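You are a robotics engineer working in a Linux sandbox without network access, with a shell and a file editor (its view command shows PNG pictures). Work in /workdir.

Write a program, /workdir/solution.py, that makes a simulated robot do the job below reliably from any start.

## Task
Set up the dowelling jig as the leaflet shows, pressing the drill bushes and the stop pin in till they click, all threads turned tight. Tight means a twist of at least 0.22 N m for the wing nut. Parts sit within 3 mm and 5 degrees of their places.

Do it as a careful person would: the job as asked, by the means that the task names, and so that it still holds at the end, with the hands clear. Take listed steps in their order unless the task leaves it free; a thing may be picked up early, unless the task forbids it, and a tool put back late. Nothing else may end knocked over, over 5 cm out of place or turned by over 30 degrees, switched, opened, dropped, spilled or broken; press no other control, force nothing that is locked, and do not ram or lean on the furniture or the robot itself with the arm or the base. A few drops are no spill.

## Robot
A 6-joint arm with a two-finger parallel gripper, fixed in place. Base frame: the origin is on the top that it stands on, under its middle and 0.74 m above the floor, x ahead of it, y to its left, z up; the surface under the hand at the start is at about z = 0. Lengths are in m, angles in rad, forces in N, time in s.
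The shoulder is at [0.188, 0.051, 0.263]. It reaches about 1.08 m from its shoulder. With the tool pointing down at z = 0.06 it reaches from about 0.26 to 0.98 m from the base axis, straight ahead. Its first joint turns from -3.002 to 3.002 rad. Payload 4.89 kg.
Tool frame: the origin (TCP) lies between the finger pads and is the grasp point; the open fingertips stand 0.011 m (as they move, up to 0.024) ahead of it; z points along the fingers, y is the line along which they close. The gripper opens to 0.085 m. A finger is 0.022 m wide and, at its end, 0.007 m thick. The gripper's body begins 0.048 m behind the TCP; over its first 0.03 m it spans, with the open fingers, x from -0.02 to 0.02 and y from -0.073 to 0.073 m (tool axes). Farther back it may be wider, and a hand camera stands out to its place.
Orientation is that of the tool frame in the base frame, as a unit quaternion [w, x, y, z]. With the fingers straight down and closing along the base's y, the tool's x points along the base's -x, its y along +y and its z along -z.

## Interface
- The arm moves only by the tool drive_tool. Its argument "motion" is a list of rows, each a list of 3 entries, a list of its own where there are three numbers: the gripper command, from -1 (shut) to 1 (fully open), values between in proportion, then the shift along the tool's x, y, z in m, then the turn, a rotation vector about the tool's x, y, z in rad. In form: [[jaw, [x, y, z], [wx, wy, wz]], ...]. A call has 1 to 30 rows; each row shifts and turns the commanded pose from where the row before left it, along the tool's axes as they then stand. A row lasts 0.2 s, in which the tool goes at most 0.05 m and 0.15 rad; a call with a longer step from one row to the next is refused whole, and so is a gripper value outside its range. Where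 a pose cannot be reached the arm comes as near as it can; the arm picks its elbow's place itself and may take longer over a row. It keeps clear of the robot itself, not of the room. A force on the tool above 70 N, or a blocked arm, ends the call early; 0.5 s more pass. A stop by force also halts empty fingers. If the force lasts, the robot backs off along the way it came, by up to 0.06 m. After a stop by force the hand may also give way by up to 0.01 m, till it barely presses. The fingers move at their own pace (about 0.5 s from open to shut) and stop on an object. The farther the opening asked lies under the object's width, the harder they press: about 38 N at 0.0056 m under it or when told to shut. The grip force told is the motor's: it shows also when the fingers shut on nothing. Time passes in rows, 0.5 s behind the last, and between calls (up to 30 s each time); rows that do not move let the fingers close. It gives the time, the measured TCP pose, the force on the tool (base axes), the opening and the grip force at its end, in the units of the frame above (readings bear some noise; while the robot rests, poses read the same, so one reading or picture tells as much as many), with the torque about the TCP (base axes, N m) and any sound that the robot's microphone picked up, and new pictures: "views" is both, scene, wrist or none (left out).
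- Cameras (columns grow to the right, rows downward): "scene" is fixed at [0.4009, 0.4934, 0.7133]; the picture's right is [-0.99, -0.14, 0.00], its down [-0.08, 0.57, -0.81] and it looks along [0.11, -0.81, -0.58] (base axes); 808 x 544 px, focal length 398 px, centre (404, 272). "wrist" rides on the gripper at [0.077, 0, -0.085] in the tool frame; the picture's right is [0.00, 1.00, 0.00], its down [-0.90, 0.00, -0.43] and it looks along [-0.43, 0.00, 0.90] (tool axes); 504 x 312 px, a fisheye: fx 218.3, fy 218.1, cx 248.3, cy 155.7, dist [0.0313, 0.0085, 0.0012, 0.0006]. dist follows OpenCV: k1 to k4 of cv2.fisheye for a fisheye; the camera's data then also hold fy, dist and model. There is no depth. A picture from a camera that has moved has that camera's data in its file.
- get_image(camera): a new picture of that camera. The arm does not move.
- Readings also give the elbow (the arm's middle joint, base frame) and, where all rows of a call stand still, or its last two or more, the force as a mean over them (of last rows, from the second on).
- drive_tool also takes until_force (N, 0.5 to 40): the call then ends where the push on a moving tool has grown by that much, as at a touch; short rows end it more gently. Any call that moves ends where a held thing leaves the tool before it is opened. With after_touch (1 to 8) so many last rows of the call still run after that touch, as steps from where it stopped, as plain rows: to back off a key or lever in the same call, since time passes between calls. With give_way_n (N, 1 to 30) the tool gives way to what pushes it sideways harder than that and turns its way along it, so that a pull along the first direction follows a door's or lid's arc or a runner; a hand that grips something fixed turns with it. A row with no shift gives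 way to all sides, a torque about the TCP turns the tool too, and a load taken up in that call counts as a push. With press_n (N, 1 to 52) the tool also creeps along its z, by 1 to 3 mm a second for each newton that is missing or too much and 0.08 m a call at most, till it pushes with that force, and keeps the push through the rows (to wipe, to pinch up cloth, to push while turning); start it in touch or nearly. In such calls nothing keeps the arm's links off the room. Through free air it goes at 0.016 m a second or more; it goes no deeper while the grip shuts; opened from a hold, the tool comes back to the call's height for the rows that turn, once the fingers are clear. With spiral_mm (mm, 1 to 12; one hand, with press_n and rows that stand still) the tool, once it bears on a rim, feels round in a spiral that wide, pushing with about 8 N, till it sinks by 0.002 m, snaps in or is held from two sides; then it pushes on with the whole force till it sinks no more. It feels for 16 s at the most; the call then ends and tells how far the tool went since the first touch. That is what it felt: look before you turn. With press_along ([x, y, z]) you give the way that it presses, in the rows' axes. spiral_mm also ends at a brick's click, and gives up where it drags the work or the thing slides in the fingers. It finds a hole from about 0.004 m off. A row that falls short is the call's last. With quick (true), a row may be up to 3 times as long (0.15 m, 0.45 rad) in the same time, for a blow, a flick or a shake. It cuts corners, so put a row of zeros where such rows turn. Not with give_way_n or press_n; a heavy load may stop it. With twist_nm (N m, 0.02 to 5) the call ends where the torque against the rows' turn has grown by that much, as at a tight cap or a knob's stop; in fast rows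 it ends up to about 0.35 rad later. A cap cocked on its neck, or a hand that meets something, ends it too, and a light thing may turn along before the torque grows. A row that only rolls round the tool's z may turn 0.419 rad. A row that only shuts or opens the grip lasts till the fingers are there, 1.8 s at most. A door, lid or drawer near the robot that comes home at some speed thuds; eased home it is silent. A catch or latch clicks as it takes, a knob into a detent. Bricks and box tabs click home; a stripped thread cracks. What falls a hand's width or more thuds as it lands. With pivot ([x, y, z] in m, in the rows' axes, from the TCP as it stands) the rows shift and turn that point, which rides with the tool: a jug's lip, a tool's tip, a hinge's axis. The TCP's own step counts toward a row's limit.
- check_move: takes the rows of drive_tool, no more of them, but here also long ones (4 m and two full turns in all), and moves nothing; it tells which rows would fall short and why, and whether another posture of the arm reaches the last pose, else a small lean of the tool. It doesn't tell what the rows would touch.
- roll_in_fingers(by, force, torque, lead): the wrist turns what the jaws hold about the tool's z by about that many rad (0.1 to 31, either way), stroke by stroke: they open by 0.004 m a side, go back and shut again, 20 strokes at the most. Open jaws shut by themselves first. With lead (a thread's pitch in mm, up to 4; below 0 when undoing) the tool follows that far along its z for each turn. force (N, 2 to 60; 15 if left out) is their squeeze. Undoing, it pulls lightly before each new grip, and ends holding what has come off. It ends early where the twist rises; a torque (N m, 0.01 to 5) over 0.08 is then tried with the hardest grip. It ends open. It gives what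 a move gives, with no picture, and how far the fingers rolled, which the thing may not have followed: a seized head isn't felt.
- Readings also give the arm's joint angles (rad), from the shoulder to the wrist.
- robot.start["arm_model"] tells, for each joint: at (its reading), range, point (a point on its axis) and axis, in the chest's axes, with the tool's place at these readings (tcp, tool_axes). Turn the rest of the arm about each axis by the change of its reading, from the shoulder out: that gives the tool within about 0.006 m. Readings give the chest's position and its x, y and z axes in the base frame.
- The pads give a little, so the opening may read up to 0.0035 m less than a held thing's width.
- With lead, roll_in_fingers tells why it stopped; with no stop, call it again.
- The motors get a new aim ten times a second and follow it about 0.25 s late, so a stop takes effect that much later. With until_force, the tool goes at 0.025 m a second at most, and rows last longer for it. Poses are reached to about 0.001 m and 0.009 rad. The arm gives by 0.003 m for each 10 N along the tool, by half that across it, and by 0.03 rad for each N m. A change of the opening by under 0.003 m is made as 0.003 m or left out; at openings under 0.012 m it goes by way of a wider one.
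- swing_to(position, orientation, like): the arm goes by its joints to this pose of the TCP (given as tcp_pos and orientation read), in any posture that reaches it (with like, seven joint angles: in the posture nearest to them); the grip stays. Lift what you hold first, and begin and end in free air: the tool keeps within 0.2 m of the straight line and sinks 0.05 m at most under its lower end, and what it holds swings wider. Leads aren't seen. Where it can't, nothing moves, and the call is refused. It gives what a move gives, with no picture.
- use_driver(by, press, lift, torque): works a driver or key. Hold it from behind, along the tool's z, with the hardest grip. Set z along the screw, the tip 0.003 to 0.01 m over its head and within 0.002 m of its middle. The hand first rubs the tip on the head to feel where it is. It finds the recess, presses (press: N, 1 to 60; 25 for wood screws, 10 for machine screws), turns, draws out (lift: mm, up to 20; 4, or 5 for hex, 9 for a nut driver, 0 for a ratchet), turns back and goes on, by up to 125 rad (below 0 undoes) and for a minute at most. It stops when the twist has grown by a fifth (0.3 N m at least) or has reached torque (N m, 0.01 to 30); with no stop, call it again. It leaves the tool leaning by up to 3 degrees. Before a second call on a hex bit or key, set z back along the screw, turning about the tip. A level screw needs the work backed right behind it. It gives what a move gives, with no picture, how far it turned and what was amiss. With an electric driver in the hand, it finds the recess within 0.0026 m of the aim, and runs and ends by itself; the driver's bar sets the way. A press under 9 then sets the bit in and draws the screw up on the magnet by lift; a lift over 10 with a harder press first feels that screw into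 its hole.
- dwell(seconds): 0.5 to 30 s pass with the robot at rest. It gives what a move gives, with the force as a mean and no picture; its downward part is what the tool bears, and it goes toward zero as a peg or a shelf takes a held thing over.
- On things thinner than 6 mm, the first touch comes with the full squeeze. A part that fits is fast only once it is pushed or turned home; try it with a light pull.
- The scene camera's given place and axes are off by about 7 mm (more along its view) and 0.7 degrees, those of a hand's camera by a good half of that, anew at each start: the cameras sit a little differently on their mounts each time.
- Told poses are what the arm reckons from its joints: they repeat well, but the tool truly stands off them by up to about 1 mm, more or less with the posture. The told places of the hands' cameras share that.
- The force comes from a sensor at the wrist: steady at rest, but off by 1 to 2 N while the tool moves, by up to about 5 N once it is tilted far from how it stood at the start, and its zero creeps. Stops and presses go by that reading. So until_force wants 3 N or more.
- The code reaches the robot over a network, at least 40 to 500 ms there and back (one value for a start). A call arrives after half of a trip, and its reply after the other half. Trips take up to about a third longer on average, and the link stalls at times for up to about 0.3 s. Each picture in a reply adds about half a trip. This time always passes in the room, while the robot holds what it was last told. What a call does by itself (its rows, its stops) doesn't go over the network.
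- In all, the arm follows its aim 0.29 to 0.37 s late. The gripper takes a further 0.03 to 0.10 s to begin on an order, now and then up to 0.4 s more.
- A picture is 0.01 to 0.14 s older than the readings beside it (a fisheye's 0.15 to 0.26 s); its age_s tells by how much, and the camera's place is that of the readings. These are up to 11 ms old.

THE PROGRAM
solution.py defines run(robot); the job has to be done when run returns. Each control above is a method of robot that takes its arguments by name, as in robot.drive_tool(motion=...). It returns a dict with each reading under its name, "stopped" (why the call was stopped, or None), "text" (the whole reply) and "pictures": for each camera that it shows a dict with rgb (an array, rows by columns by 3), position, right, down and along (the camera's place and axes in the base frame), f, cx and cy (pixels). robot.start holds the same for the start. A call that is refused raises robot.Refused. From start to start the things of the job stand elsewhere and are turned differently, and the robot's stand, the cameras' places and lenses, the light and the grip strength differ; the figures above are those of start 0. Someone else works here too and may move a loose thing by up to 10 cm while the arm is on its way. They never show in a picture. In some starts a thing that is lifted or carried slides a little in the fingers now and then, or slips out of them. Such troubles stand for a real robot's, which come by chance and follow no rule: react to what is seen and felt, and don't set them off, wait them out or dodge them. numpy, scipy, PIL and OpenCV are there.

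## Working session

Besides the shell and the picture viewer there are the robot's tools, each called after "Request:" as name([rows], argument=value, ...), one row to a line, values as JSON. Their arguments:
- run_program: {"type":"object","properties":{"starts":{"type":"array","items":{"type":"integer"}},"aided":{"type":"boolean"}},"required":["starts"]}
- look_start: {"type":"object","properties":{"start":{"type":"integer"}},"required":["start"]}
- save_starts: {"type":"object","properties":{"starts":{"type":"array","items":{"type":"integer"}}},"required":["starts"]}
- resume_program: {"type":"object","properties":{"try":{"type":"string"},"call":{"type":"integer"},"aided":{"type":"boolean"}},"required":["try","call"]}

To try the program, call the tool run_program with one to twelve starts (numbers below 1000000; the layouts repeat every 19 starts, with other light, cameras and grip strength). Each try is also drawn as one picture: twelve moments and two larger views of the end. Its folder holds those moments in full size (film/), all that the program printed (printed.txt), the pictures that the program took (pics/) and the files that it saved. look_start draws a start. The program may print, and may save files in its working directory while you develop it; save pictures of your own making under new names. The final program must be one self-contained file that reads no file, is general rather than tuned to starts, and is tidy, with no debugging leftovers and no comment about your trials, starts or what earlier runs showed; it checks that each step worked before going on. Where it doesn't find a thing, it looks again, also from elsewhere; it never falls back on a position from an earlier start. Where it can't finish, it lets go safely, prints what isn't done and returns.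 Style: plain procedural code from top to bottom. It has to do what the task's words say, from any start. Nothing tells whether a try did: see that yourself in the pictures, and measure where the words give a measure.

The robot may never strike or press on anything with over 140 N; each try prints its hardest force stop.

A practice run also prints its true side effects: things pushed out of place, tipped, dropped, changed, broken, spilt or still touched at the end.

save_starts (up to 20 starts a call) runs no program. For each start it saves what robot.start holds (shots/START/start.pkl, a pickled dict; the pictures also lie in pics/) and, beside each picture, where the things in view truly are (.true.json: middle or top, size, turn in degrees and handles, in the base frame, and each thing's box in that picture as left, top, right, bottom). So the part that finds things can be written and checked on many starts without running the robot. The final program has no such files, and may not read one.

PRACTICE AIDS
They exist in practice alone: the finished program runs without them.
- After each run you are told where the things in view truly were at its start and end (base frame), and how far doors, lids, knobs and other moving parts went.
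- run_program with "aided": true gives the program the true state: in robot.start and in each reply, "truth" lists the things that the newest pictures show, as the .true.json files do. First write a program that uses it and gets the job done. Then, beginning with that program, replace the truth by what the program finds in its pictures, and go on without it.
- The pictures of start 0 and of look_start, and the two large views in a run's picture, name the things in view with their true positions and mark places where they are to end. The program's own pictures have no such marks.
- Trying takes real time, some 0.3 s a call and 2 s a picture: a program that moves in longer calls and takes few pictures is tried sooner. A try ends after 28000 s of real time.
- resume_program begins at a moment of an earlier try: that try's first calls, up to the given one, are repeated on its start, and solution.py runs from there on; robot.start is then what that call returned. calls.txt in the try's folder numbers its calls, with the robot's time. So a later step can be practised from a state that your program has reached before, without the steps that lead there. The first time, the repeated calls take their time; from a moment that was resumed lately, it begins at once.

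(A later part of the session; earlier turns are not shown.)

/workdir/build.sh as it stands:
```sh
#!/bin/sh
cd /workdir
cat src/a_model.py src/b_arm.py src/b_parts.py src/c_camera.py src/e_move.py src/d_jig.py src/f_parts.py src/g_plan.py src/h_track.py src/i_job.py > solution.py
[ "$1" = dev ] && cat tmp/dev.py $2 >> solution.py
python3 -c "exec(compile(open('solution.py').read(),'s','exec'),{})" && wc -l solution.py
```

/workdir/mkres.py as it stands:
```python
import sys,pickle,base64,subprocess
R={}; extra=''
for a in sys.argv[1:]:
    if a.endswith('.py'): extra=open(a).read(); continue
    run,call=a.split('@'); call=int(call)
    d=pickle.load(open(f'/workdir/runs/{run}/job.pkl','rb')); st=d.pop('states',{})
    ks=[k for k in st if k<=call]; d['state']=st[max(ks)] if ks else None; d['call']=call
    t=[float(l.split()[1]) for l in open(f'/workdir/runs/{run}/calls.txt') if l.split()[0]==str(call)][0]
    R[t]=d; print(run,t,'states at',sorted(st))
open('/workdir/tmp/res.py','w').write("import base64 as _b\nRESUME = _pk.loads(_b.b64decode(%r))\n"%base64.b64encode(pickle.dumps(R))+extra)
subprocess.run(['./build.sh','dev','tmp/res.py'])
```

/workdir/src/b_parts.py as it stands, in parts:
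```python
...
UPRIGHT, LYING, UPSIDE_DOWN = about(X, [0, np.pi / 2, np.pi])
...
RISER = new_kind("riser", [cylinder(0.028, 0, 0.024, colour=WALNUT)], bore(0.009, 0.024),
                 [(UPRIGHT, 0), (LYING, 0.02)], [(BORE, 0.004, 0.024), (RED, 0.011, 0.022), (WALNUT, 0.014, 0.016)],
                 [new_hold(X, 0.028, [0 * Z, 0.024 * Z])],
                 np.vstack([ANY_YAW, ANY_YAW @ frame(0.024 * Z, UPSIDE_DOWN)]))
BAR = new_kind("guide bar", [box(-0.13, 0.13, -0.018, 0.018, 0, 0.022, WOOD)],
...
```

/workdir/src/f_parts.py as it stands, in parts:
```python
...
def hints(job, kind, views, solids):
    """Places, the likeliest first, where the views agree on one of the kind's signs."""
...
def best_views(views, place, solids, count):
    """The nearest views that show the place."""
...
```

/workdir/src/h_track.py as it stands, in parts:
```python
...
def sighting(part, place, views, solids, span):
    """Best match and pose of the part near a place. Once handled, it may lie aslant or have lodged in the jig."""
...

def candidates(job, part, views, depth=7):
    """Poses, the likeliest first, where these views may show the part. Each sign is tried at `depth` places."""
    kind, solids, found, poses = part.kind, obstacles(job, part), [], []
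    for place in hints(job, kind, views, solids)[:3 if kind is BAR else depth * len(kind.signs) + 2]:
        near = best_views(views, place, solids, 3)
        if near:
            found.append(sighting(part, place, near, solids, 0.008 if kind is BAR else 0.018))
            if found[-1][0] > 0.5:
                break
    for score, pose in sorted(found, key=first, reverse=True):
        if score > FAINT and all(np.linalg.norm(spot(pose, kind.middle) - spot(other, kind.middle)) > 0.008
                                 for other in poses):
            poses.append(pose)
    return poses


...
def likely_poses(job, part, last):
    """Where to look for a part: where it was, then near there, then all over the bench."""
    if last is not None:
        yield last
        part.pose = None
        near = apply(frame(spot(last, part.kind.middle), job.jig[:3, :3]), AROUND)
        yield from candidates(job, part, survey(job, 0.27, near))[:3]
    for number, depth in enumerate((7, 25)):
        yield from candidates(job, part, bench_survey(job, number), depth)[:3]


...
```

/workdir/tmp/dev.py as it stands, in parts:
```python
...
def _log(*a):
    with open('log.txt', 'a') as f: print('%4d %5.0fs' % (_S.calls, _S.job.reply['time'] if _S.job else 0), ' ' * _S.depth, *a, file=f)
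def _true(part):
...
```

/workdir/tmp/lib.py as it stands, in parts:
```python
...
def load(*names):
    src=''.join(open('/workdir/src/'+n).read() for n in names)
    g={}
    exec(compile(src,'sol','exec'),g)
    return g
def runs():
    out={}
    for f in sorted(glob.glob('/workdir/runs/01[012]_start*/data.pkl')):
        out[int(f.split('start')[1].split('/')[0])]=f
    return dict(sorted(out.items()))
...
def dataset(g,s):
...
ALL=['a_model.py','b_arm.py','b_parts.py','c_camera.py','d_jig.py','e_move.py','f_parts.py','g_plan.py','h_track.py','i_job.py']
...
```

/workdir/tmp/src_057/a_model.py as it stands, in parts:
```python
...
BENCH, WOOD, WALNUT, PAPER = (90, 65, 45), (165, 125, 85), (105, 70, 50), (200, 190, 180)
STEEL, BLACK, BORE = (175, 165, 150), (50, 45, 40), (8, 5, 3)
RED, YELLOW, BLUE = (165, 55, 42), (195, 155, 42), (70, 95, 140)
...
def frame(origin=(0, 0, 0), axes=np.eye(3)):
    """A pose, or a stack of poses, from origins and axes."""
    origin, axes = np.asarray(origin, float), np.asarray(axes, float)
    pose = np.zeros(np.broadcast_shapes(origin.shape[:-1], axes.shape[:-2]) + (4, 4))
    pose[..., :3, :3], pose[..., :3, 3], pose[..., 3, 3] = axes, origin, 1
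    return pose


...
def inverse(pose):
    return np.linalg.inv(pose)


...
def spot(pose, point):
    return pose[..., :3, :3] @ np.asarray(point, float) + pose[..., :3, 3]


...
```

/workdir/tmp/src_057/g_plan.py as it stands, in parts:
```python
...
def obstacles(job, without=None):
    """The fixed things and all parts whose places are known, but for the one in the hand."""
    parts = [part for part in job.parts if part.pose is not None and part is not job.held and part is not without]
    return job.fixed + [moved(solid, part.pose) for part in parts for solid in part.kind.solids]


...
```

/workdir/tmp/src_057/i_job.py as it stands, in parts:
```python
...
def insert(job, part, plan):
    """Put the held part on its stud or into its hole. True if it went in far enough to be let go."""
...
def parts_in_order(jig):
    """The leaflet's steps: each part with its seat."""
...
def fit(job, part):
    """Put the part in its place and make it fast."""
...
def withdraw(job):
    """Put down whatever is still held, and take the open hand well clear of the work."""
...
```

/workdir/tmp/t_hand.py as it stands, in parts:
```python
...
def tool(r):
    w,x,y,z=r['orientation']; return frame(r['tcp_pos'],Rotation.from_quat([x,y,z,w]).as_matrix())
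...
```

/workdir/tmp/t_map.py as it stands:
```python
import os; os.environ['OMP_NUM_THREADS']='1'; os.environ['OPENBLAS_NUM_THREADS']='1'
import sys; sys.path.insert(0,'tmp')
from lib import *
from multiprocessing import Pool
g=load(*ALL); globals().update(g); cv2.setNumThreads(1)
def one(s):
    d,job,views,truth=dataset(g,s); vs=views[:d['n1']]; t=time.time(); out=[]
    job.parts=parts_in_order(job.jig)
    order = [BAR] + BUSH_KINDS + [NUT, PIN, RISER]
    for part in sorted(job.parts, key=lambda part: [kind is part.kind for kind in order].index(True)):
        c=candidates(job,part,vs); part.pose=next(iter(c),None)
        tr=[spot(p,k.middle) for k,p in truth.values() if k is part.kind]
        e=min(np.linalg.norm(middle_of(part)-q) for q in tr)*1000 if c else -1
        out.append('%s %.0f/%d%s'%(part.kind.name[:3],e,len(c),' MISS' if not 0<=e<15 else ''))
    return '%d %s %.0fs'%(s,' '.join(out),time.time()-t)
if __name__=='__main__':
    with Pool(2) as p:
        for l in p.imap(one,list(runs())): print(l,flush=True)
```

```bash
cd /workdir && cat src/a_model.py src/e_move.py
```

```text
"""Set up the dowelling jig: risers, guide bar, wing nuts, drill bushes, stop pin.

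Poses are 4 x 4 matrices in the robot's base frame; lengths are in metres.
A part's own frame has its origin at the middle of its foot and z along its axis.
The jig's frame lies on the bench amid the plate's four screws, with y toward the fence.
"""
from itertools import islice, product
from types import SimpleNamespace

import cv2
import numpy as np
from scipy.optimize import least_squares
from scipy.spatial.transform import Rotation

X, Y, Z = np.eye(3)
DOWN = np.diag([-1.0, 1.0, -1.0])
BENCH, WOOD, WALNUT, PAPER = (90, 65, 45), (165, 125, 85), (105, 70, 50), (200, 190, 180)
STEEL, BLACK, BORE = (175, 165, 150), (50, 45, 40), (8, 5, 3)
RED, YELLOW, BLUE = (165, 55, 42), (195, 155, 42), (70, 95, 140)


# ---------------------------------------------------------------- frames and solids

def frame(origin=(0, 0, 0), axes=np.eye(3)):
    """A pose, or a stack of poses, from origins and axes."""
    origin, axes = np.asarray(origin, float), np.asarray(axes, float)
    pose = np.zeros(np.broadcast_shapes(origin.shape[:-1], axes.shape[:-2]) + (4, 4))
    pose[..., :3, :3], pose[..., :3, 3], pose[..., 3, 3] = axes, origin, 1
    return pose


def turn(vector):
    """Rotation matrices from rotation vectors."""
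    vector = np.asarray(vector, float)
    return Rotation.from_rotvec(vector.reshape(-1, 3)).as_matrix().reshape(vector.shape + (3,))


def about(axis, angle):
    return turn(np.asarray(angle, float)[..., None] * axis)


def inverse(pose):
    return np.linalg.inv(pose)


def apply(pose, points):
    return np.asarray(points, float) @ np.swapaxes(pose[..., :3, :3], -1, -2) + pose[..., None, :3, 3]


def spot(pose, point):
    return pose[..., :3, :3] @ np.asarray(point, float) + pose[..., :3, 3]


def shifted(pose, shift):
    return frame(shift) @ pose


def first(entry):
    return entry[0]


def unit(vector):
    return vector / (np.linalg.norm(vector, axis=-1, keepdims=True) + 1e-12)


def angle_between(a, b):
    return Rotation.from_matrix(a[:3, :3].T @ b[:3, :3]).magnitude()


def yaw_of(pose):
    return np.arctan2(pose[..., 1, 0], pose[..., 0, 0])


def prism(outline, low, high, pose=np.eye(4), colour=BLACK):
    """A convex solid: an anticlockwise outline drawn out along z. Its faces are (normal, offset)."""
    outline = np.asarray(outline, float)
    side = unit(np.roll(outline, -1, 0) - outline)
    normals = np.vstack([np.c_[side[:, 1], -side[:, 0], np.zeros(len(side))], -Z, Z])
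    offsets = np.r_[(normals[:-2, :2] * outline).sum(1), -low, high]
    corners = np.vstack([np.c_[outline, np.full(len(outline), z)] for z in (low, high)])
    return moved(SimpleNamespace(corners=corners, normals=normals, offsets=offsets, colour=colour), pose)


def moved(solid, pose):
    normals = solid.normals @ pose[:3, :3].T
    return SimpleNamespace(corners=apply(pose, solid.corners), normals=normals,
                           offsets=solid.offsets + normals @ pose[:3, 3], colour=solid.colour)


def shrunk(solid, by):
    return SimpleNamespace(**{**vars(solid), "offsets": solid.offsets - by})


def box(x0, x1, y0, y1, low, high, colour=BLACK):
    return prism([(x0, y0), (x1, y0), (x1, y1), (x0, y1)], low, high, colour=colour)


def cylinder(diameter, low, high, at=(0, 0), colour=BLACK, sides=24):
    angles = np.arange(sides) * 2 * np.pi / sides
    return prism(np.c_[np.cos(angles), np.sin(angles)] * diameter / 2 + at, low, high, colour=colour)


def gap_to(solid, points):
    """Distance of points from a solid: exact before its faces, on the short side at its edges."""
    return (points @ solid.normals.T - solid.offsets).max(-1)


def first_hit(eye, points, solids):
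    """Where rays from the eye through points first meet a solid: its number or -1, the share of the way, the normal."""
    rays = points - eye
    number, share, normal = np.full(len(rays), -1), np.full(len(rays), np.inf), np.tile(Z, (len(rays), 1))
    for index, solid in enumerate(solids):
        rate = rays @ solid.normals.T
        cross = (solid.offsets - solid.normals @ eye) / np.where(np.abs(rate) < 1e-12, 1e-12, rate)
        entering = np.where(rate < 0, cross, 0)
        enter = entering.max(1)
        hit = (enter > 0) & (enter < share) & (enter < np.where(rate >= 0, cross, np.inf).min(1))
        number[hit], share[hit], normal[hit] = index, enter[hit], solid.normals[entering[hit].argmax(1)]
    return number, share, normal


def hidden(eye, points, solids):
    return first_hit(eye, np.reshape(points, (-1, 3)), solids)[1] < 0.995


# ---------------------------------------------------------------- the things of the job

PLATE_TOP, FENCE_TOP, BLOCK_TOP, STUD_TOP = 0.018, 0.038, 0.024, 0.078
RISER_TOP, BAR_TOP = 0.042, 0.064
STUD_X, STUD_Y, BUSH_X = 0.110, 0.024, 0.048
THREAD_LEAD = 0.00125
TIGHT = 0.36  # N m: the 0.22 asked for, with a margin for the sensor
PIN_HOLE = (-0.060, -0.033)
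PLATE_MARKS = [(x, y, 0.003) for x in (-0.145, 0.145) for y in (-0.048, 0.048)] + [PIN_HOLE + (0.011,)]
PLATE = box(-0.16, 0.16, -0.063, 0.087, 0, PLATE_TOP, WOOD)
PLATE_FACE = box(-0.16, 0.16, -0.0625, 0.0625, 0, PLATE_TOP)
FENCE = box(-0.16, 0.16, 0.0625, 0.081, 0, FENCE_TOP, WOOD)
STUDS = [cylinder(0.008, PLATE_TOP, STUD_TOP, (x, STUD_Y), STEEL, 8) for x in (-STUD_X, STUD_X)]
BLOCK = box(-0.055, 0.055, -0.055, 0.055, 0, BLOCK_TOP, WOOD)
SIDEWAYS = frame(axes=np.array([Y, Z, X]).T)
LEAFLET_WIDTH, LEAFLET_LEAN, LEAFLET_TOP, LEAFLET_DEPTH = 0.42, 0.134, 0.265, 0.193
LEAFLET = prism([(0, 0), (LEAFLET_DEPTH, 0), (LEAFLET_LEAN, LEAFLET_TOP)],
                -LEAFLET_WIDTH / 2, LEAFLET_WIDTH / 2, SIDEWAYS, PAPER)


# ---------------------------------------------------------------- moving

ROUTE_HEIGHTS = (0, 0.09, 0.13, 0.17, 0.22, 0.28, 0.34)


def note(job, reply):
    """Take over the readings of a reply. A part that has left the hand is taken to be where the hand lost it."""
    w, x, y, z = reply["orientation"]
    job.reply = reply
    job.tool = frame(reply["tcp_pos"], Rotation.from_quat([x, y, z, w]).as_matrix())
    if job.held and (reply["width"] < 0.005 or "left the tool" in (reply["stopped"] or "")):
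        job.held.pose, job.held = job.tool @ job.held.in_hand, None
    job.clicked |= any(line.startswith("heard") and "snap" in line for line in reply["text"].splitlines())
    return reply


def settle(job, pose, posture=None):
    """Name the pose outright, so that the arm's aim and the program's agree again."""
    x, y, z, w = Rotation.from_matrix(pose[:3, :3]).as_quat().tolist()
    try:
        note(job, job.robot.swing_to(position=pose[:3, 3].tolist(), orientation=[w, x, y, z],
                                     like=posture or job.reply["joint angles"]))
        job.aim = pose
    except job.robot.Refused:
        job.aim = job.tool


def rows_through(job, start, poses):
    jaw = float(np.clip(2 * job.opening / FULL_OPENING - 1, -1, 1))
    rows = []
    for before, after in zip([start] + list(poses), poses):
        step = inverse(before) @ after
        rows.append([jaw, step[:3, 3].tolist(), Rotation.from_matrix(step[:3, :3]).as_rotvec().tolist()])
    return rows


def drive(job, poses, **limits):
    """Go through the poses, one a row. False if the arm stopped or fell short on the way."""
    for start in range(0, len(poses), 30):
        batch = poses[start:start + 30]
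        try:
            reply = note(job, job.robot.drive_tool(motion=rows_through(job, job.aim, batch), **limits))
        except job.robot.Refused:
            return False
        if "out of reach" in reply["text"]:
            settle(job, job.tool)
            return False
        job.aim = job.tool if reply["stopped"] or "press_n" in limits else batch[-1]
        if reply["stopped"]:
            return False
    return True


def line(start, end, step=0.04, swing=0.13):
    """Poses on the straight way from start to end, the start left out."""
    spin = Rotation.from_matrix(start[:3, :3].T @ end[:3, :3]).as_rotvec()
    shift = end[:3, 3] - start[:3, 3]
    count = int(max(np.linalg.norm(shift) / step, np.linalg.norm(spin) / swing)) + 1
    share = np.arange(1, count + 1)[:, None] / count
    return frame(start[:3, 3] + share * shift, start[:3, :3] @ turn(share * spin))


def slide(job, pose, step=0.04, **limits):
    return drive(job, line(job.aim, pose, step), **limits)


def rest(job, rows=2, **limits):
    return drive(job, [job.aim] * rows, **limits)


def set_fingers(job, opening):
    """Open or shut the fingers; gives the width that they reached."""
    job.opening = opening
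    rest(job, 2)
    return job.reply["width"]


def arc(start, end, step):
    """Poses round the robot's base from start to end, with the wrist turning the way that its joints allow."""
    joints = joints_for(np.array([start, end]))
    if np.isnan(joints).any():
        return None
    ends = np.array([start[:3, 3], end[:3, 3]]) - SHOULDER * (1, 1, 0)
    polar = np.c_[np.hypot(ends[:, 0], ends[:, 1]), np.arctan2(ends[:, 1], ends[:, 0]), ends[:, 2]]
    change, travel = joints[1] - joints[0], polar[1] - polar[0]
    spin = abs(change[0]) + abs(change[1] + change[2] - change[3]) + abs(change[4]) + abs(change[5])
    count = int(max(np.linalg.norm(travel * (1, polar[:, 0].max(), 1)) / step, spin / 0.14)) + 1
    share = np.arange(1, count + 1)[:, None] / count
    radius, bearing, height = (polar[0] + share * travel).T
    places = np.c_[radius * np.cos(bearing) + SHOULDER[0], radius * np.sin(bearing), height]
    return frame(places, tool_axes(joints[0] + share * change))


def raised(pose, height):
    return shifted(pose, Z * max(height - pose[2, 3], 0))


def straight_legs(stops, step):
    return [line(a, b, step) for a, b in zip(stops, stops[1:]) if np.linalg.norm(a[:3, 3] - b[:3, 3]) > 0.001]


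def routes(job, goal):
    """Ways to the goal as lists of legs, the plainest first.

    They go low, then higher, then by the open space before the jig, and last out of and into the space under the
    shelf on the level. A load is carried gently.
    """
    step = 0.012 if job.held else 0.04
    middle, outward = spot(job.jig, (0, -0.08, 0)), -0.12 * job.jig[:3, 1]
    middle = frame(middle, about(Z, np.arctan2(middle[1], middle[0])) @ DOWN)
    for leave, enter, detour, height, rising in product((0, 1), (0, 1), (False, True), ROUTE_HEIGHTS, (True, False)):
        start, end = shifted(job.aim, leave * outward), shifted(goal, enter * outward)
        stops = [raised(start, height * rising), raised(end, height * rising)]
        if detour:
            stops.insert(1, raised(middle, max(height, 0.15)))
        arcs = [arc(a, b, step) for a, b in zip(stops, stops[1:])]
        if (rising or detour) and all(leg is not None for leg in arcs):
            yield straight_legs([job.aim, start, stops[0]], step) + arcs + straight_legs([stops[-1], end, goal], step)


def within_reach(job, poses):
    """Whether the robot itself says that it can go through the poses."""
    coarse = poses[::-1][::len(poses) // 30 + 1][::-1]
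    try:
        return "would fall short" not in job.robot.check_move(motion=rows_through(job, job.aim, coarse))["text"]
    except job.robot.Refused:
        return False


def clear_routes(job, goal):
    """The routes that have ample room, as they come, and after them the narrow ones, the roomiest first."""
    solids, opening, narrow = obstacles(job), job.reply["width"], []
    load = apply(job.held.in_hand, job.held.kind.hull) if job.held else np.zeros((0, 3))
    ends = clearance(job, np.array([job.aim, goal]), opening, solids, load)
    if ends[1] < 0:
        return
    for legs in routes(job, goal):
        poses = np.concatenate(legs)
        between = frame((poses[1:, :3, 3] + poses[:-1, :3, 3]) / 2, poses[1:, :3, :3])
        room = clearance(job, np.concatenate([poses, between]), opening, solids, load).min()
        if room >= min(0.012, ends.min() - 0.002):
            yield legs
        elif room > 0.003:
            narrow.append((room, legs))
    for _, legs in sorted(narrow, key=first, reverse=True):
        yield legs


def travel(job, goal):
    """Go to the goal through free air. False if there is no clear way or the arm did not get there."""
    for legs in islice(clear_routes(job, goal), 4):
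        if within_reach(job, np.concatenate(legs)):
            arrived = all(drive(job, leg) for leg in legs)
            if arrived:
                settle(job, goal)
            return arrived
    return False


def right_the_wrist(job):
    """Bring a wrist that stands turned over into the posture that the arm's model assumes.

    It turns in the open space over the jig, with the hand held out sideways, so that it sweeps little room.
    """
    now, due = np.delete(job.reply["joint angles"], 2), joints_for(job.tool)
    now[0] = due[0] = joints_for(frame(job.jig[:3, 3], DOWN))[0]
    for joints in (now, np.r_[now[:4], -0.25, now[5]], np.r_[due[:4], -0.25, due[5]], due):
        if not job.reply["stopped"]:
            settle(job, tool_at(joints), np.insert(joints, 2, 0).tolist())


def snap(job):
    """A wrist picture, taken at rest, with what the fingers hide masked out."""
    rest(job, 1)
    view = view_of(job.robot.get_image(camera="wrist")["pictures"]["wrist"])
    view.tool = view.told @ inverse(job.camera_told)
    view.opening = job.reply["width"]
    return corrected(job, view)


def corrected(job, view):
    view.pose = view.told @ job.camera_error
    view.hand = [moved(solid, view.tool) for solid in hand_solids(view.opening)]
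    rows, columns = np.indices(view.lit.shape)
    lit = (np.hypot(columns - view.centre[0], rows - view.centre[1]) < 1.08 * view.focal[0]).astype(np.uint8)
    for solid in view.hand:
        cv2.fillConvexPoly(lit, cv2.convexHull(np.int32(project(view, solid.corners))), 0)
    view.lit = cv2.erode(lit, np.ones((9, 9), np.uint8)).astype(np.float32)
    return view


def look(job, target, distance, side=Z, heading=None, unlike=()):
    """Photograph a point from about that distance and side, and from other sides than the views in `unlike`."""
    camera = job.camera_told @ job.camera_error
    leans = np.array([0 * X] + [lean * np.array([np.cos(a), np.sin(a), 0]) for lean in (0.2, 0.4, 0.6, 0.8, 1.0)
                                for a in np.arange(12) * np.pi / 6])
    headings = np.arange(12) * np.pi / 6
    upright = about(Z, headings) @ DOWN @ about(Y, 0.22)
    axes = (turn(leans)[:, None] @ upright).reshape(-1, 3, 3)
    sides = np.repeat(turn(leans) @ Z, len(headings), 0)
    solids = obstacles(job)
    for scale in (1.0, 1.25, 0.8, 1.6):
        eyes = target + sides * distance * scale
        tools = frame(eyes - axes @ camera[:3, 3], axes)
        cost = 2 * np.linalg.norm(sides - unit(np.asarray(side, float)), axis=1) + 0.7 * (1 + axes[:, 2, 2])
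        if heading is None:
            cost += 0.12 * np.abs(joints_for(tools) - joints_for(job.aim)).sum(1)
        else:
            cost += 1 - np.cos(np.tile(headings, len(leans)) - heading)
        for view in unlike:
            cost += 6 * np.maximum(0.5 - np.linalg.norm(sides - unit(view.pose[:3, 3] - target), axis=1), 0)
        cost[clearance(job, tools, job.reply["width"], solids) < 0.012] = np.nan
        tries = 0
        for index in np.argsort(cost)[:np.isfinite(cost).sum()]:
            if hidden(eyes[index], target, job.fixed).any():
                continue
            if travel(job, tools[index]):
                return snap(job)
            if job.reply["stopped"]:
                return None
            tries += 1
            if tries == 4:
                break
    return None
```

```bash
sleep 60; cat /tmp/bash_jobs.1000/f982217289f1/stdout | tail -19; cat /tmp/bash_jobs.1000/f982217289f1/rc
```

```text
0 gui 1/1 red 2/1 yel 2/1 blu 2/1 win 1/3 win 1/3 sto 2/2 ris 1/1 ris 2/1 125s
1 gui 0/1 red 0/1 yel 1/1 blu 1/2 win 1/3 win 1/3 sto 1/3 ris 1/1 ris 1/2 142s
2 gui 1/1 red 1/1 yel 1/1 blu 1/2 win 1/3 win 1/3 sto 2/2 ris 1/1 ris 1/1 136s
3 gui 2/1 red 1/1 yel 3/1 blu 1/2 win 2/4 win 1/3 sto 1/1 ris 2/1 ris 3/1 117s
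4 gui 1/1 red 2/1 yel 1/1 blu 1/1 win 1/2 win 1/3 sto 1/1 ris 1/1 ris 2/4 103s
5 gui 2/1 red 1/2 yel 0/1 blu 1/2 win 2/1 win 1/3 sto 1/3 ris 2/3 ris 2/4 115s
6 gui 1/1 red 0/1 yel 1/1 blu 1/1 win 0/1 win 1/3 sto 2/1 ris 1/3 ris 1/3 114s
7 gui 0/1 red 0/1 yel 1/1 blu 0/2 win 1/1 win 1/3 sto 1/1 ris 1/1 ris 1/1 101s
8 gui 1/1 red 1/1 yel 1/1 blu 1/1 win 1/1 win 1/3 sto 2/2 ris 1/1 ris 0/2 109s
9 gui 2/1 red 3/1 yel 2/1 blu 2/1 win 1/2 win 1/3 sto 2/3 ris 1/1 ris 2/3 127s
10 gui 1/1 red 1/1 yel 1/1 blu 1/2 win 1/3 win 1/3 sto 1/1 ris 0/1 ris 0/2 131s
11 gui 1/1 red 2/1 yel 1/1 blu 1/1 win 1/1 win 1/3 sto 1/1 ris 1/2 ris 1/2 107s
12 gui 1/1 red 2/1 yel 2/1 blu 2/1 win 1/1 win 2/3 sto 2/2 ris 1/2 ris 3/4 115s
13 gui 1/1 red 1/1 yel 1/1 blu 1/1 win 1/2 win 2/3 sto 1/1 ris 1/1 ris 1/3 109s
14 gui 1/1 red 2/1 yel 1/1 blu 1/1 win 1/2 win 0/3 sto 1/2 ris 1/1 ris 287/3 MISS 129s
15 gui 0/1 red 1/1 yel 4/1 blu 1/2 win 1/3 win 1/3 sto 1/2 ris 0/2 ris 0/1 142s
16 gui 1/1 red 1/1 yel 1/1 blu 1/1 win 1/3 win 1/3 sto 1/2 ris 0/1 ris 1/1 167s
17 gui 0/1 red 1/1 yel 1/1 blu 0/2 win 1/2 win 1/3 sto 1/1 ris 1/1 ris 290/1 MISS 138s
18 gui 1/1 red 1/1 yel 1/1 blu 0/1 win 1/3 win 3/3 sto 0/2 ris 0/1 ris 1/2 135s
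0
```

```bash
cd /workdir && python3 - <<'EOF'
p='src/b_parts.py'; s=open(p).read()
s=s.replace('''                 [(UPRIGHT, 0), (LYING, 0.02)], [(BORE, 0.004, 0.024), (RED, 0.011, 0.022), (WALNUT, 0.014, 0.016)],
''','''                 [(UPRIGHT, 0), (LYING, 0.02)],
                 [(BORE, 0.004, 0.024), (BORE, 0.012, 0.012), (RED, 0.011, 0.022), (WALNUT, 0.014, 0.016)],
''')
open(p,'w').write(s)
p='tmp/t_map.py'; s=open(p).read()
s=s.replace('list(runs())','[int(x) for x in sys.argv[1:]] or list(runs())'); open(p,'w').write(s)
EOF
python3 tmp/t_map.py 14 17
```

```text
14 gui 1/1 red 2/1 yel 1/1 blu 1/1 win 1/2 win 0/3 sto 1/2 ris 1/1 ris 1/4 125s
17 gui 0/1 red 1/1 yel 1/1 blu 0/2 win 1/2 win 1/3 sto 1/1 ris 1/1 ris 290/1 MISS 149s
```

```bash
cd /workdir && cat > tmp/t_17.py <<'EOF'
import os; os.environ['OMP_NUM_THREADS']='1'; os.environ['OPENBLAS_NUM_THREADS']='1'
import sys; sys.path.insert(0,'tmp')
from lib import *
g=load(*ALL); globals().update(g); np.set_printoptions(precision=0,suppress=True)
d,job,views,truth=dataset(g,17); vs=views[:d['n1']]
job.parts=parts_in_order(job.jig)
tr=list(truth.values())
for p in job.parts:
    if p.kind is not RISER:
        i=[k is p.kind for k,_ in tr].index(True); p.pose=tr.pop(i)[1]
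part=job.parts[0]; solids=obstacles(job,part); signs=RISER.signs
print(len(vs))
for k,pose in tr:
    true=spot(pose,k.middle); r=[]
    for s in signs:
        RISER.signs=[s]; dd=[i for i,h in enumerate(hints(job,RISER,vs,solids)) if np.linalg.norm((h-true)[:2])<.018]; r.append(dd[0] if dd else -1)
    near=best_views(vs,true*(1,1,0),solids,3)
    print(spot(inverse(job.jig),true)*1000,r,len(near),sighting(part,true*(1,1,0),near,solids,.018)[0] if near else None)
EOF
python3 tmp/t_17.py
```

```text
15
[-211.   27.   12.] [0, 12, 19, 12] 3 0.5313845511364499
[-275.   46.   12.] [9, 19, -1, 19] 3 0.49364189134444497
```

```bash
cd /workdir && python3 - <<'EOF'
p='src/h_track.py'; s=open(p).read()
s=s.replace('views, depth=7):','views, depth=10):').replace('depth * len(kind.signs) + 2]','depth * len(kind.signs)]').replace('enumerate((7, 25))','enumerate((10, 25))')
open(p,'w').write(s)
EOF
python3 tmp/t_map.py 17 3; sed -n 135,148p runs/057_start13300/calls.txt | cut -c1-200; python3 mkres.py 057_start13300@143
```

```text
17 gui 0/1 red 1/1 yel 1/1 blu 0/2 win 1/2 win 1/3 sto 1/1 ris 1/1 ris 1/2 149s
3 gui 2/1 red 1/1 yel 3/1 blu 1/2 win 2/4 win 1/3 sto 1/1 ris 2/1 ris 3/1 146s
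135 199.4 s drive_tool
136 200.7 s drive_tool
137 202.0 s drive_tool
138 202.3 s check_move
139 203.8 s drive_tool
140 208.7 s drive_tool
141 209.9 s drive_tool
142 211.5 s drive_tool
143 213.0 s drive_tool
144 213.2 s check_move
145 214.4 s drive_tool
146 215.3 s swing_to
147 216.3 s drive_tool
148 216.4 s get_image
1791 solution.py
057_start13300 213.0 states at []
```

```bash
cd /workdir && cat > tmp/x9.py <<'EOF'
_MAIN0 = _MAIN
def _MAIN(job):
    for p in job.parts:
        if p.kind is RISER and not p.fitted:
            _log('riser true', _true(p))
            p.pose = frame(job.tool[:3, 3]); p.in_hand = np.eye(4)
    job.parts_all = job.parts
    for part in job.parts[:3]:
        part.fitted = part.fitted or fit(job, part)
    withdraw(job); print([p.kind.name for p in job.parts if not p.fitted])
EOF
python3 mkres.py 057_start13300@143 tmp/x9.py
```

```text
1801 solution.py
057_start13300 213.0 states at []
```

Request:
resume_program(try="057_start13300", call=143, aided=true)

```text
start 13300: the program ran to its end; ended at 432 s after 150 calls; force stops 0; side effects: none; picture: runs/058_start13300/film.png
truly, at the start (base frame, m): jig riser middle [0.739, -0.314, 0.012], turned 135.0 degrees; jig riser middle [0.807, -0.18, 0.012], turned 9.0 degrees; guide bar middle [0.656, 0.046, 0.011], turned -57.0 degrees; red drill bush middle [0.497, -0.006, 0.012], turned 10.0 degrees; yellow drill bush middle [0.427, 0.005, 0.013], turned -18.0 degrees; blue drill bush middle [0.361, -0.118, 0.016], turned 166.0 degrees; stop pin middle [0.474, -0.283, 0.009], turned -37.0 degrees; wing nut middle [0.877, -0.036, 0.009], turned 55.0 degrees; wing nut middle [0.781, -0.12, 0.009], turned -139.0 degrees
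truly, at the end (base frame, m): jig riser middle [0.661, -0.202, 0.03], turned 137.0 degrees; jig riser middle [0.44, -0.202, 0.03], turned 72.0 degrees; guide bar middle [0.55, -0.202, 0.053], turned -180.0 degrees; red drill bush middle [0.497, -0.006, 0.012], turned 10.0 degrees; yellow drill bush middle [0.427, 0.005, 0.013], turned -18.0 degrees; blue drill bush middle [0.361, -0.118, 0.016], turned 166.0 degrees; stop pin middle [0.474, -0.283, 0.009], turned -37.0 degrees; wing nut middle [0.877, -0.036, 0.009], turned 55.0 degrees; wing nut middle [0.781, -0.12, 0.009], turned -139.0 degrees; jig leaflet middle [0.476, -0.444, 0.133], turned -177.0 degrees
['wing nut', 'wing nut', 'red bush', 'yellow bush', 'blue bush', 'stop pin']
real 261 s
```

```bash
cd /workdir && cut -c1-170 runs/058_start13300/log.txt | head -40; ./build.sh; python3 tmp/unused.py; md5sum solution.py; rm -rf tmp/src_059; cp -r src tmp/src_059
```

```text
 145   214s  riser true J[62.3 30.3 32. ] tilt 90 | err [0. 0. 0.] true tilt 90
 145   214s  > fit riser
 147   214s     . {} z 290.5 F [0.3, -0.2, 0.1] Tz -0.03 w 85.1 q 2.52 
 150   217s    inspect riser 0.00 n0 no pose
 165   230s    candidates riser 2  
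 175   257s    inspect riser 0.48 n2 J[61.7 30.3 32. ] tilt 90 | err [ 0.6 -0.   0. ] true tilt 90
 175   257s   plan_grasp riser direct True hold 0 tilt 30/60 open 12  
 186   271s    . {} z 111.8 F [0.4, -0.1, -0.8] Tz 0.0 w 0.0 q -0.77 stopped in row 4: the held thing left the tool
 186   273s   pick riser False J[62.  30.2 91.3] tilt 90 | err [-15.7  13.   61.3] true tilt 0 sc 0.51
 204   296s    inspect riser 0.30 n3 J[46.8 44.  28.8] tilt 93 | err [-0.5 -0.7 -1.2] true tilt 0
 219   313s    candidates riser 1  
 229   329s    inspect riser 0.51 n2 J[46.4 43.6 30. ] tilt 0 | err [-0.1 -0.3 -0. ] true tilt 0
 229   329s   plan_grasp riser direct True hold 0 tilt 0/0 open 12  
 240   348s   pick riser True J[46.7 43.3 89.8] tilt 0 | err [ 0.6 -0.  -0.2] true tilt 0 sc 0.55
 247   352s    carried True J[109.9  23.8 105.9] tilt 0 | err [ 0.5  0.5 -0.1] true tilt 0
 249   354s    . {'until_force': 5} z 48.3 F [0.1, 0.5, 1.1] Tz -0.01 w 28.1 q -2.11 stopped in row 24: the force on the tool changed by as much as was asked
 249   360s   insert riser True J[110.   24.   29.8] tilt 0 | err [ 0.4  0.3 -0.2] true tilt 0 
 254   365s   measure_on_seat riser True J[109.7  22.8  27.4] tilt 0 | err [ 0.6  1.6 -2.6] true tilt 0 sc 0.56
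 254   365s  fit riser True J[109.7  22.8  27.4] tilt 0 | err [ 0.6  1.6 -2.6] true tilt 0 
 254   365s  > fit guide bar
 264   380s    inspect guide bar 0.45 n2 J[-105.5 -223.6   11. ] tilt 0 | err [ 0.  -0.3  0. ] true tilt 0 dyaw 0.1
 264   380s   plan_grasp guide bar direct True hold 0 tilt 0/0 open 12  
 275   407s   pick guide bar True J[-105.5 -224.2   71.2] tilt 0 | err [0.  0.3 0.2] true tilt 0 dyaw 0.1 sc 0.48
 282   416s    carried True J[  0.5  23.9 105. ] tilt 0 | err [-0.1  0.4  0. ] true tilt 0 dyaw 0.1
 284   423s   insert guide bar True J[-0.4 24.  53.1] tilt 0 | err [0.7 0.2 0.1] true tilt 0 dyaw 0.1 
 289   428s   measure_on_seat guide bar True J[-0.5 23.9 53.2] tilt 0 | err [0.8 0.4 0.2] true tilt 0 dyaw 0.1 sc 0.47
 289   428s  fit guide bar True J[-0.5 23.9 53.2] tilt 0 | err [0.8 0.4 0.2] true tilt 0 dyaw 0.1 
1665 solution.py
unused top: ['_', '_', '_', '_']
unused attrs []
long []
a3d9133c4ada6f061205297c50152f22  solution.py
```

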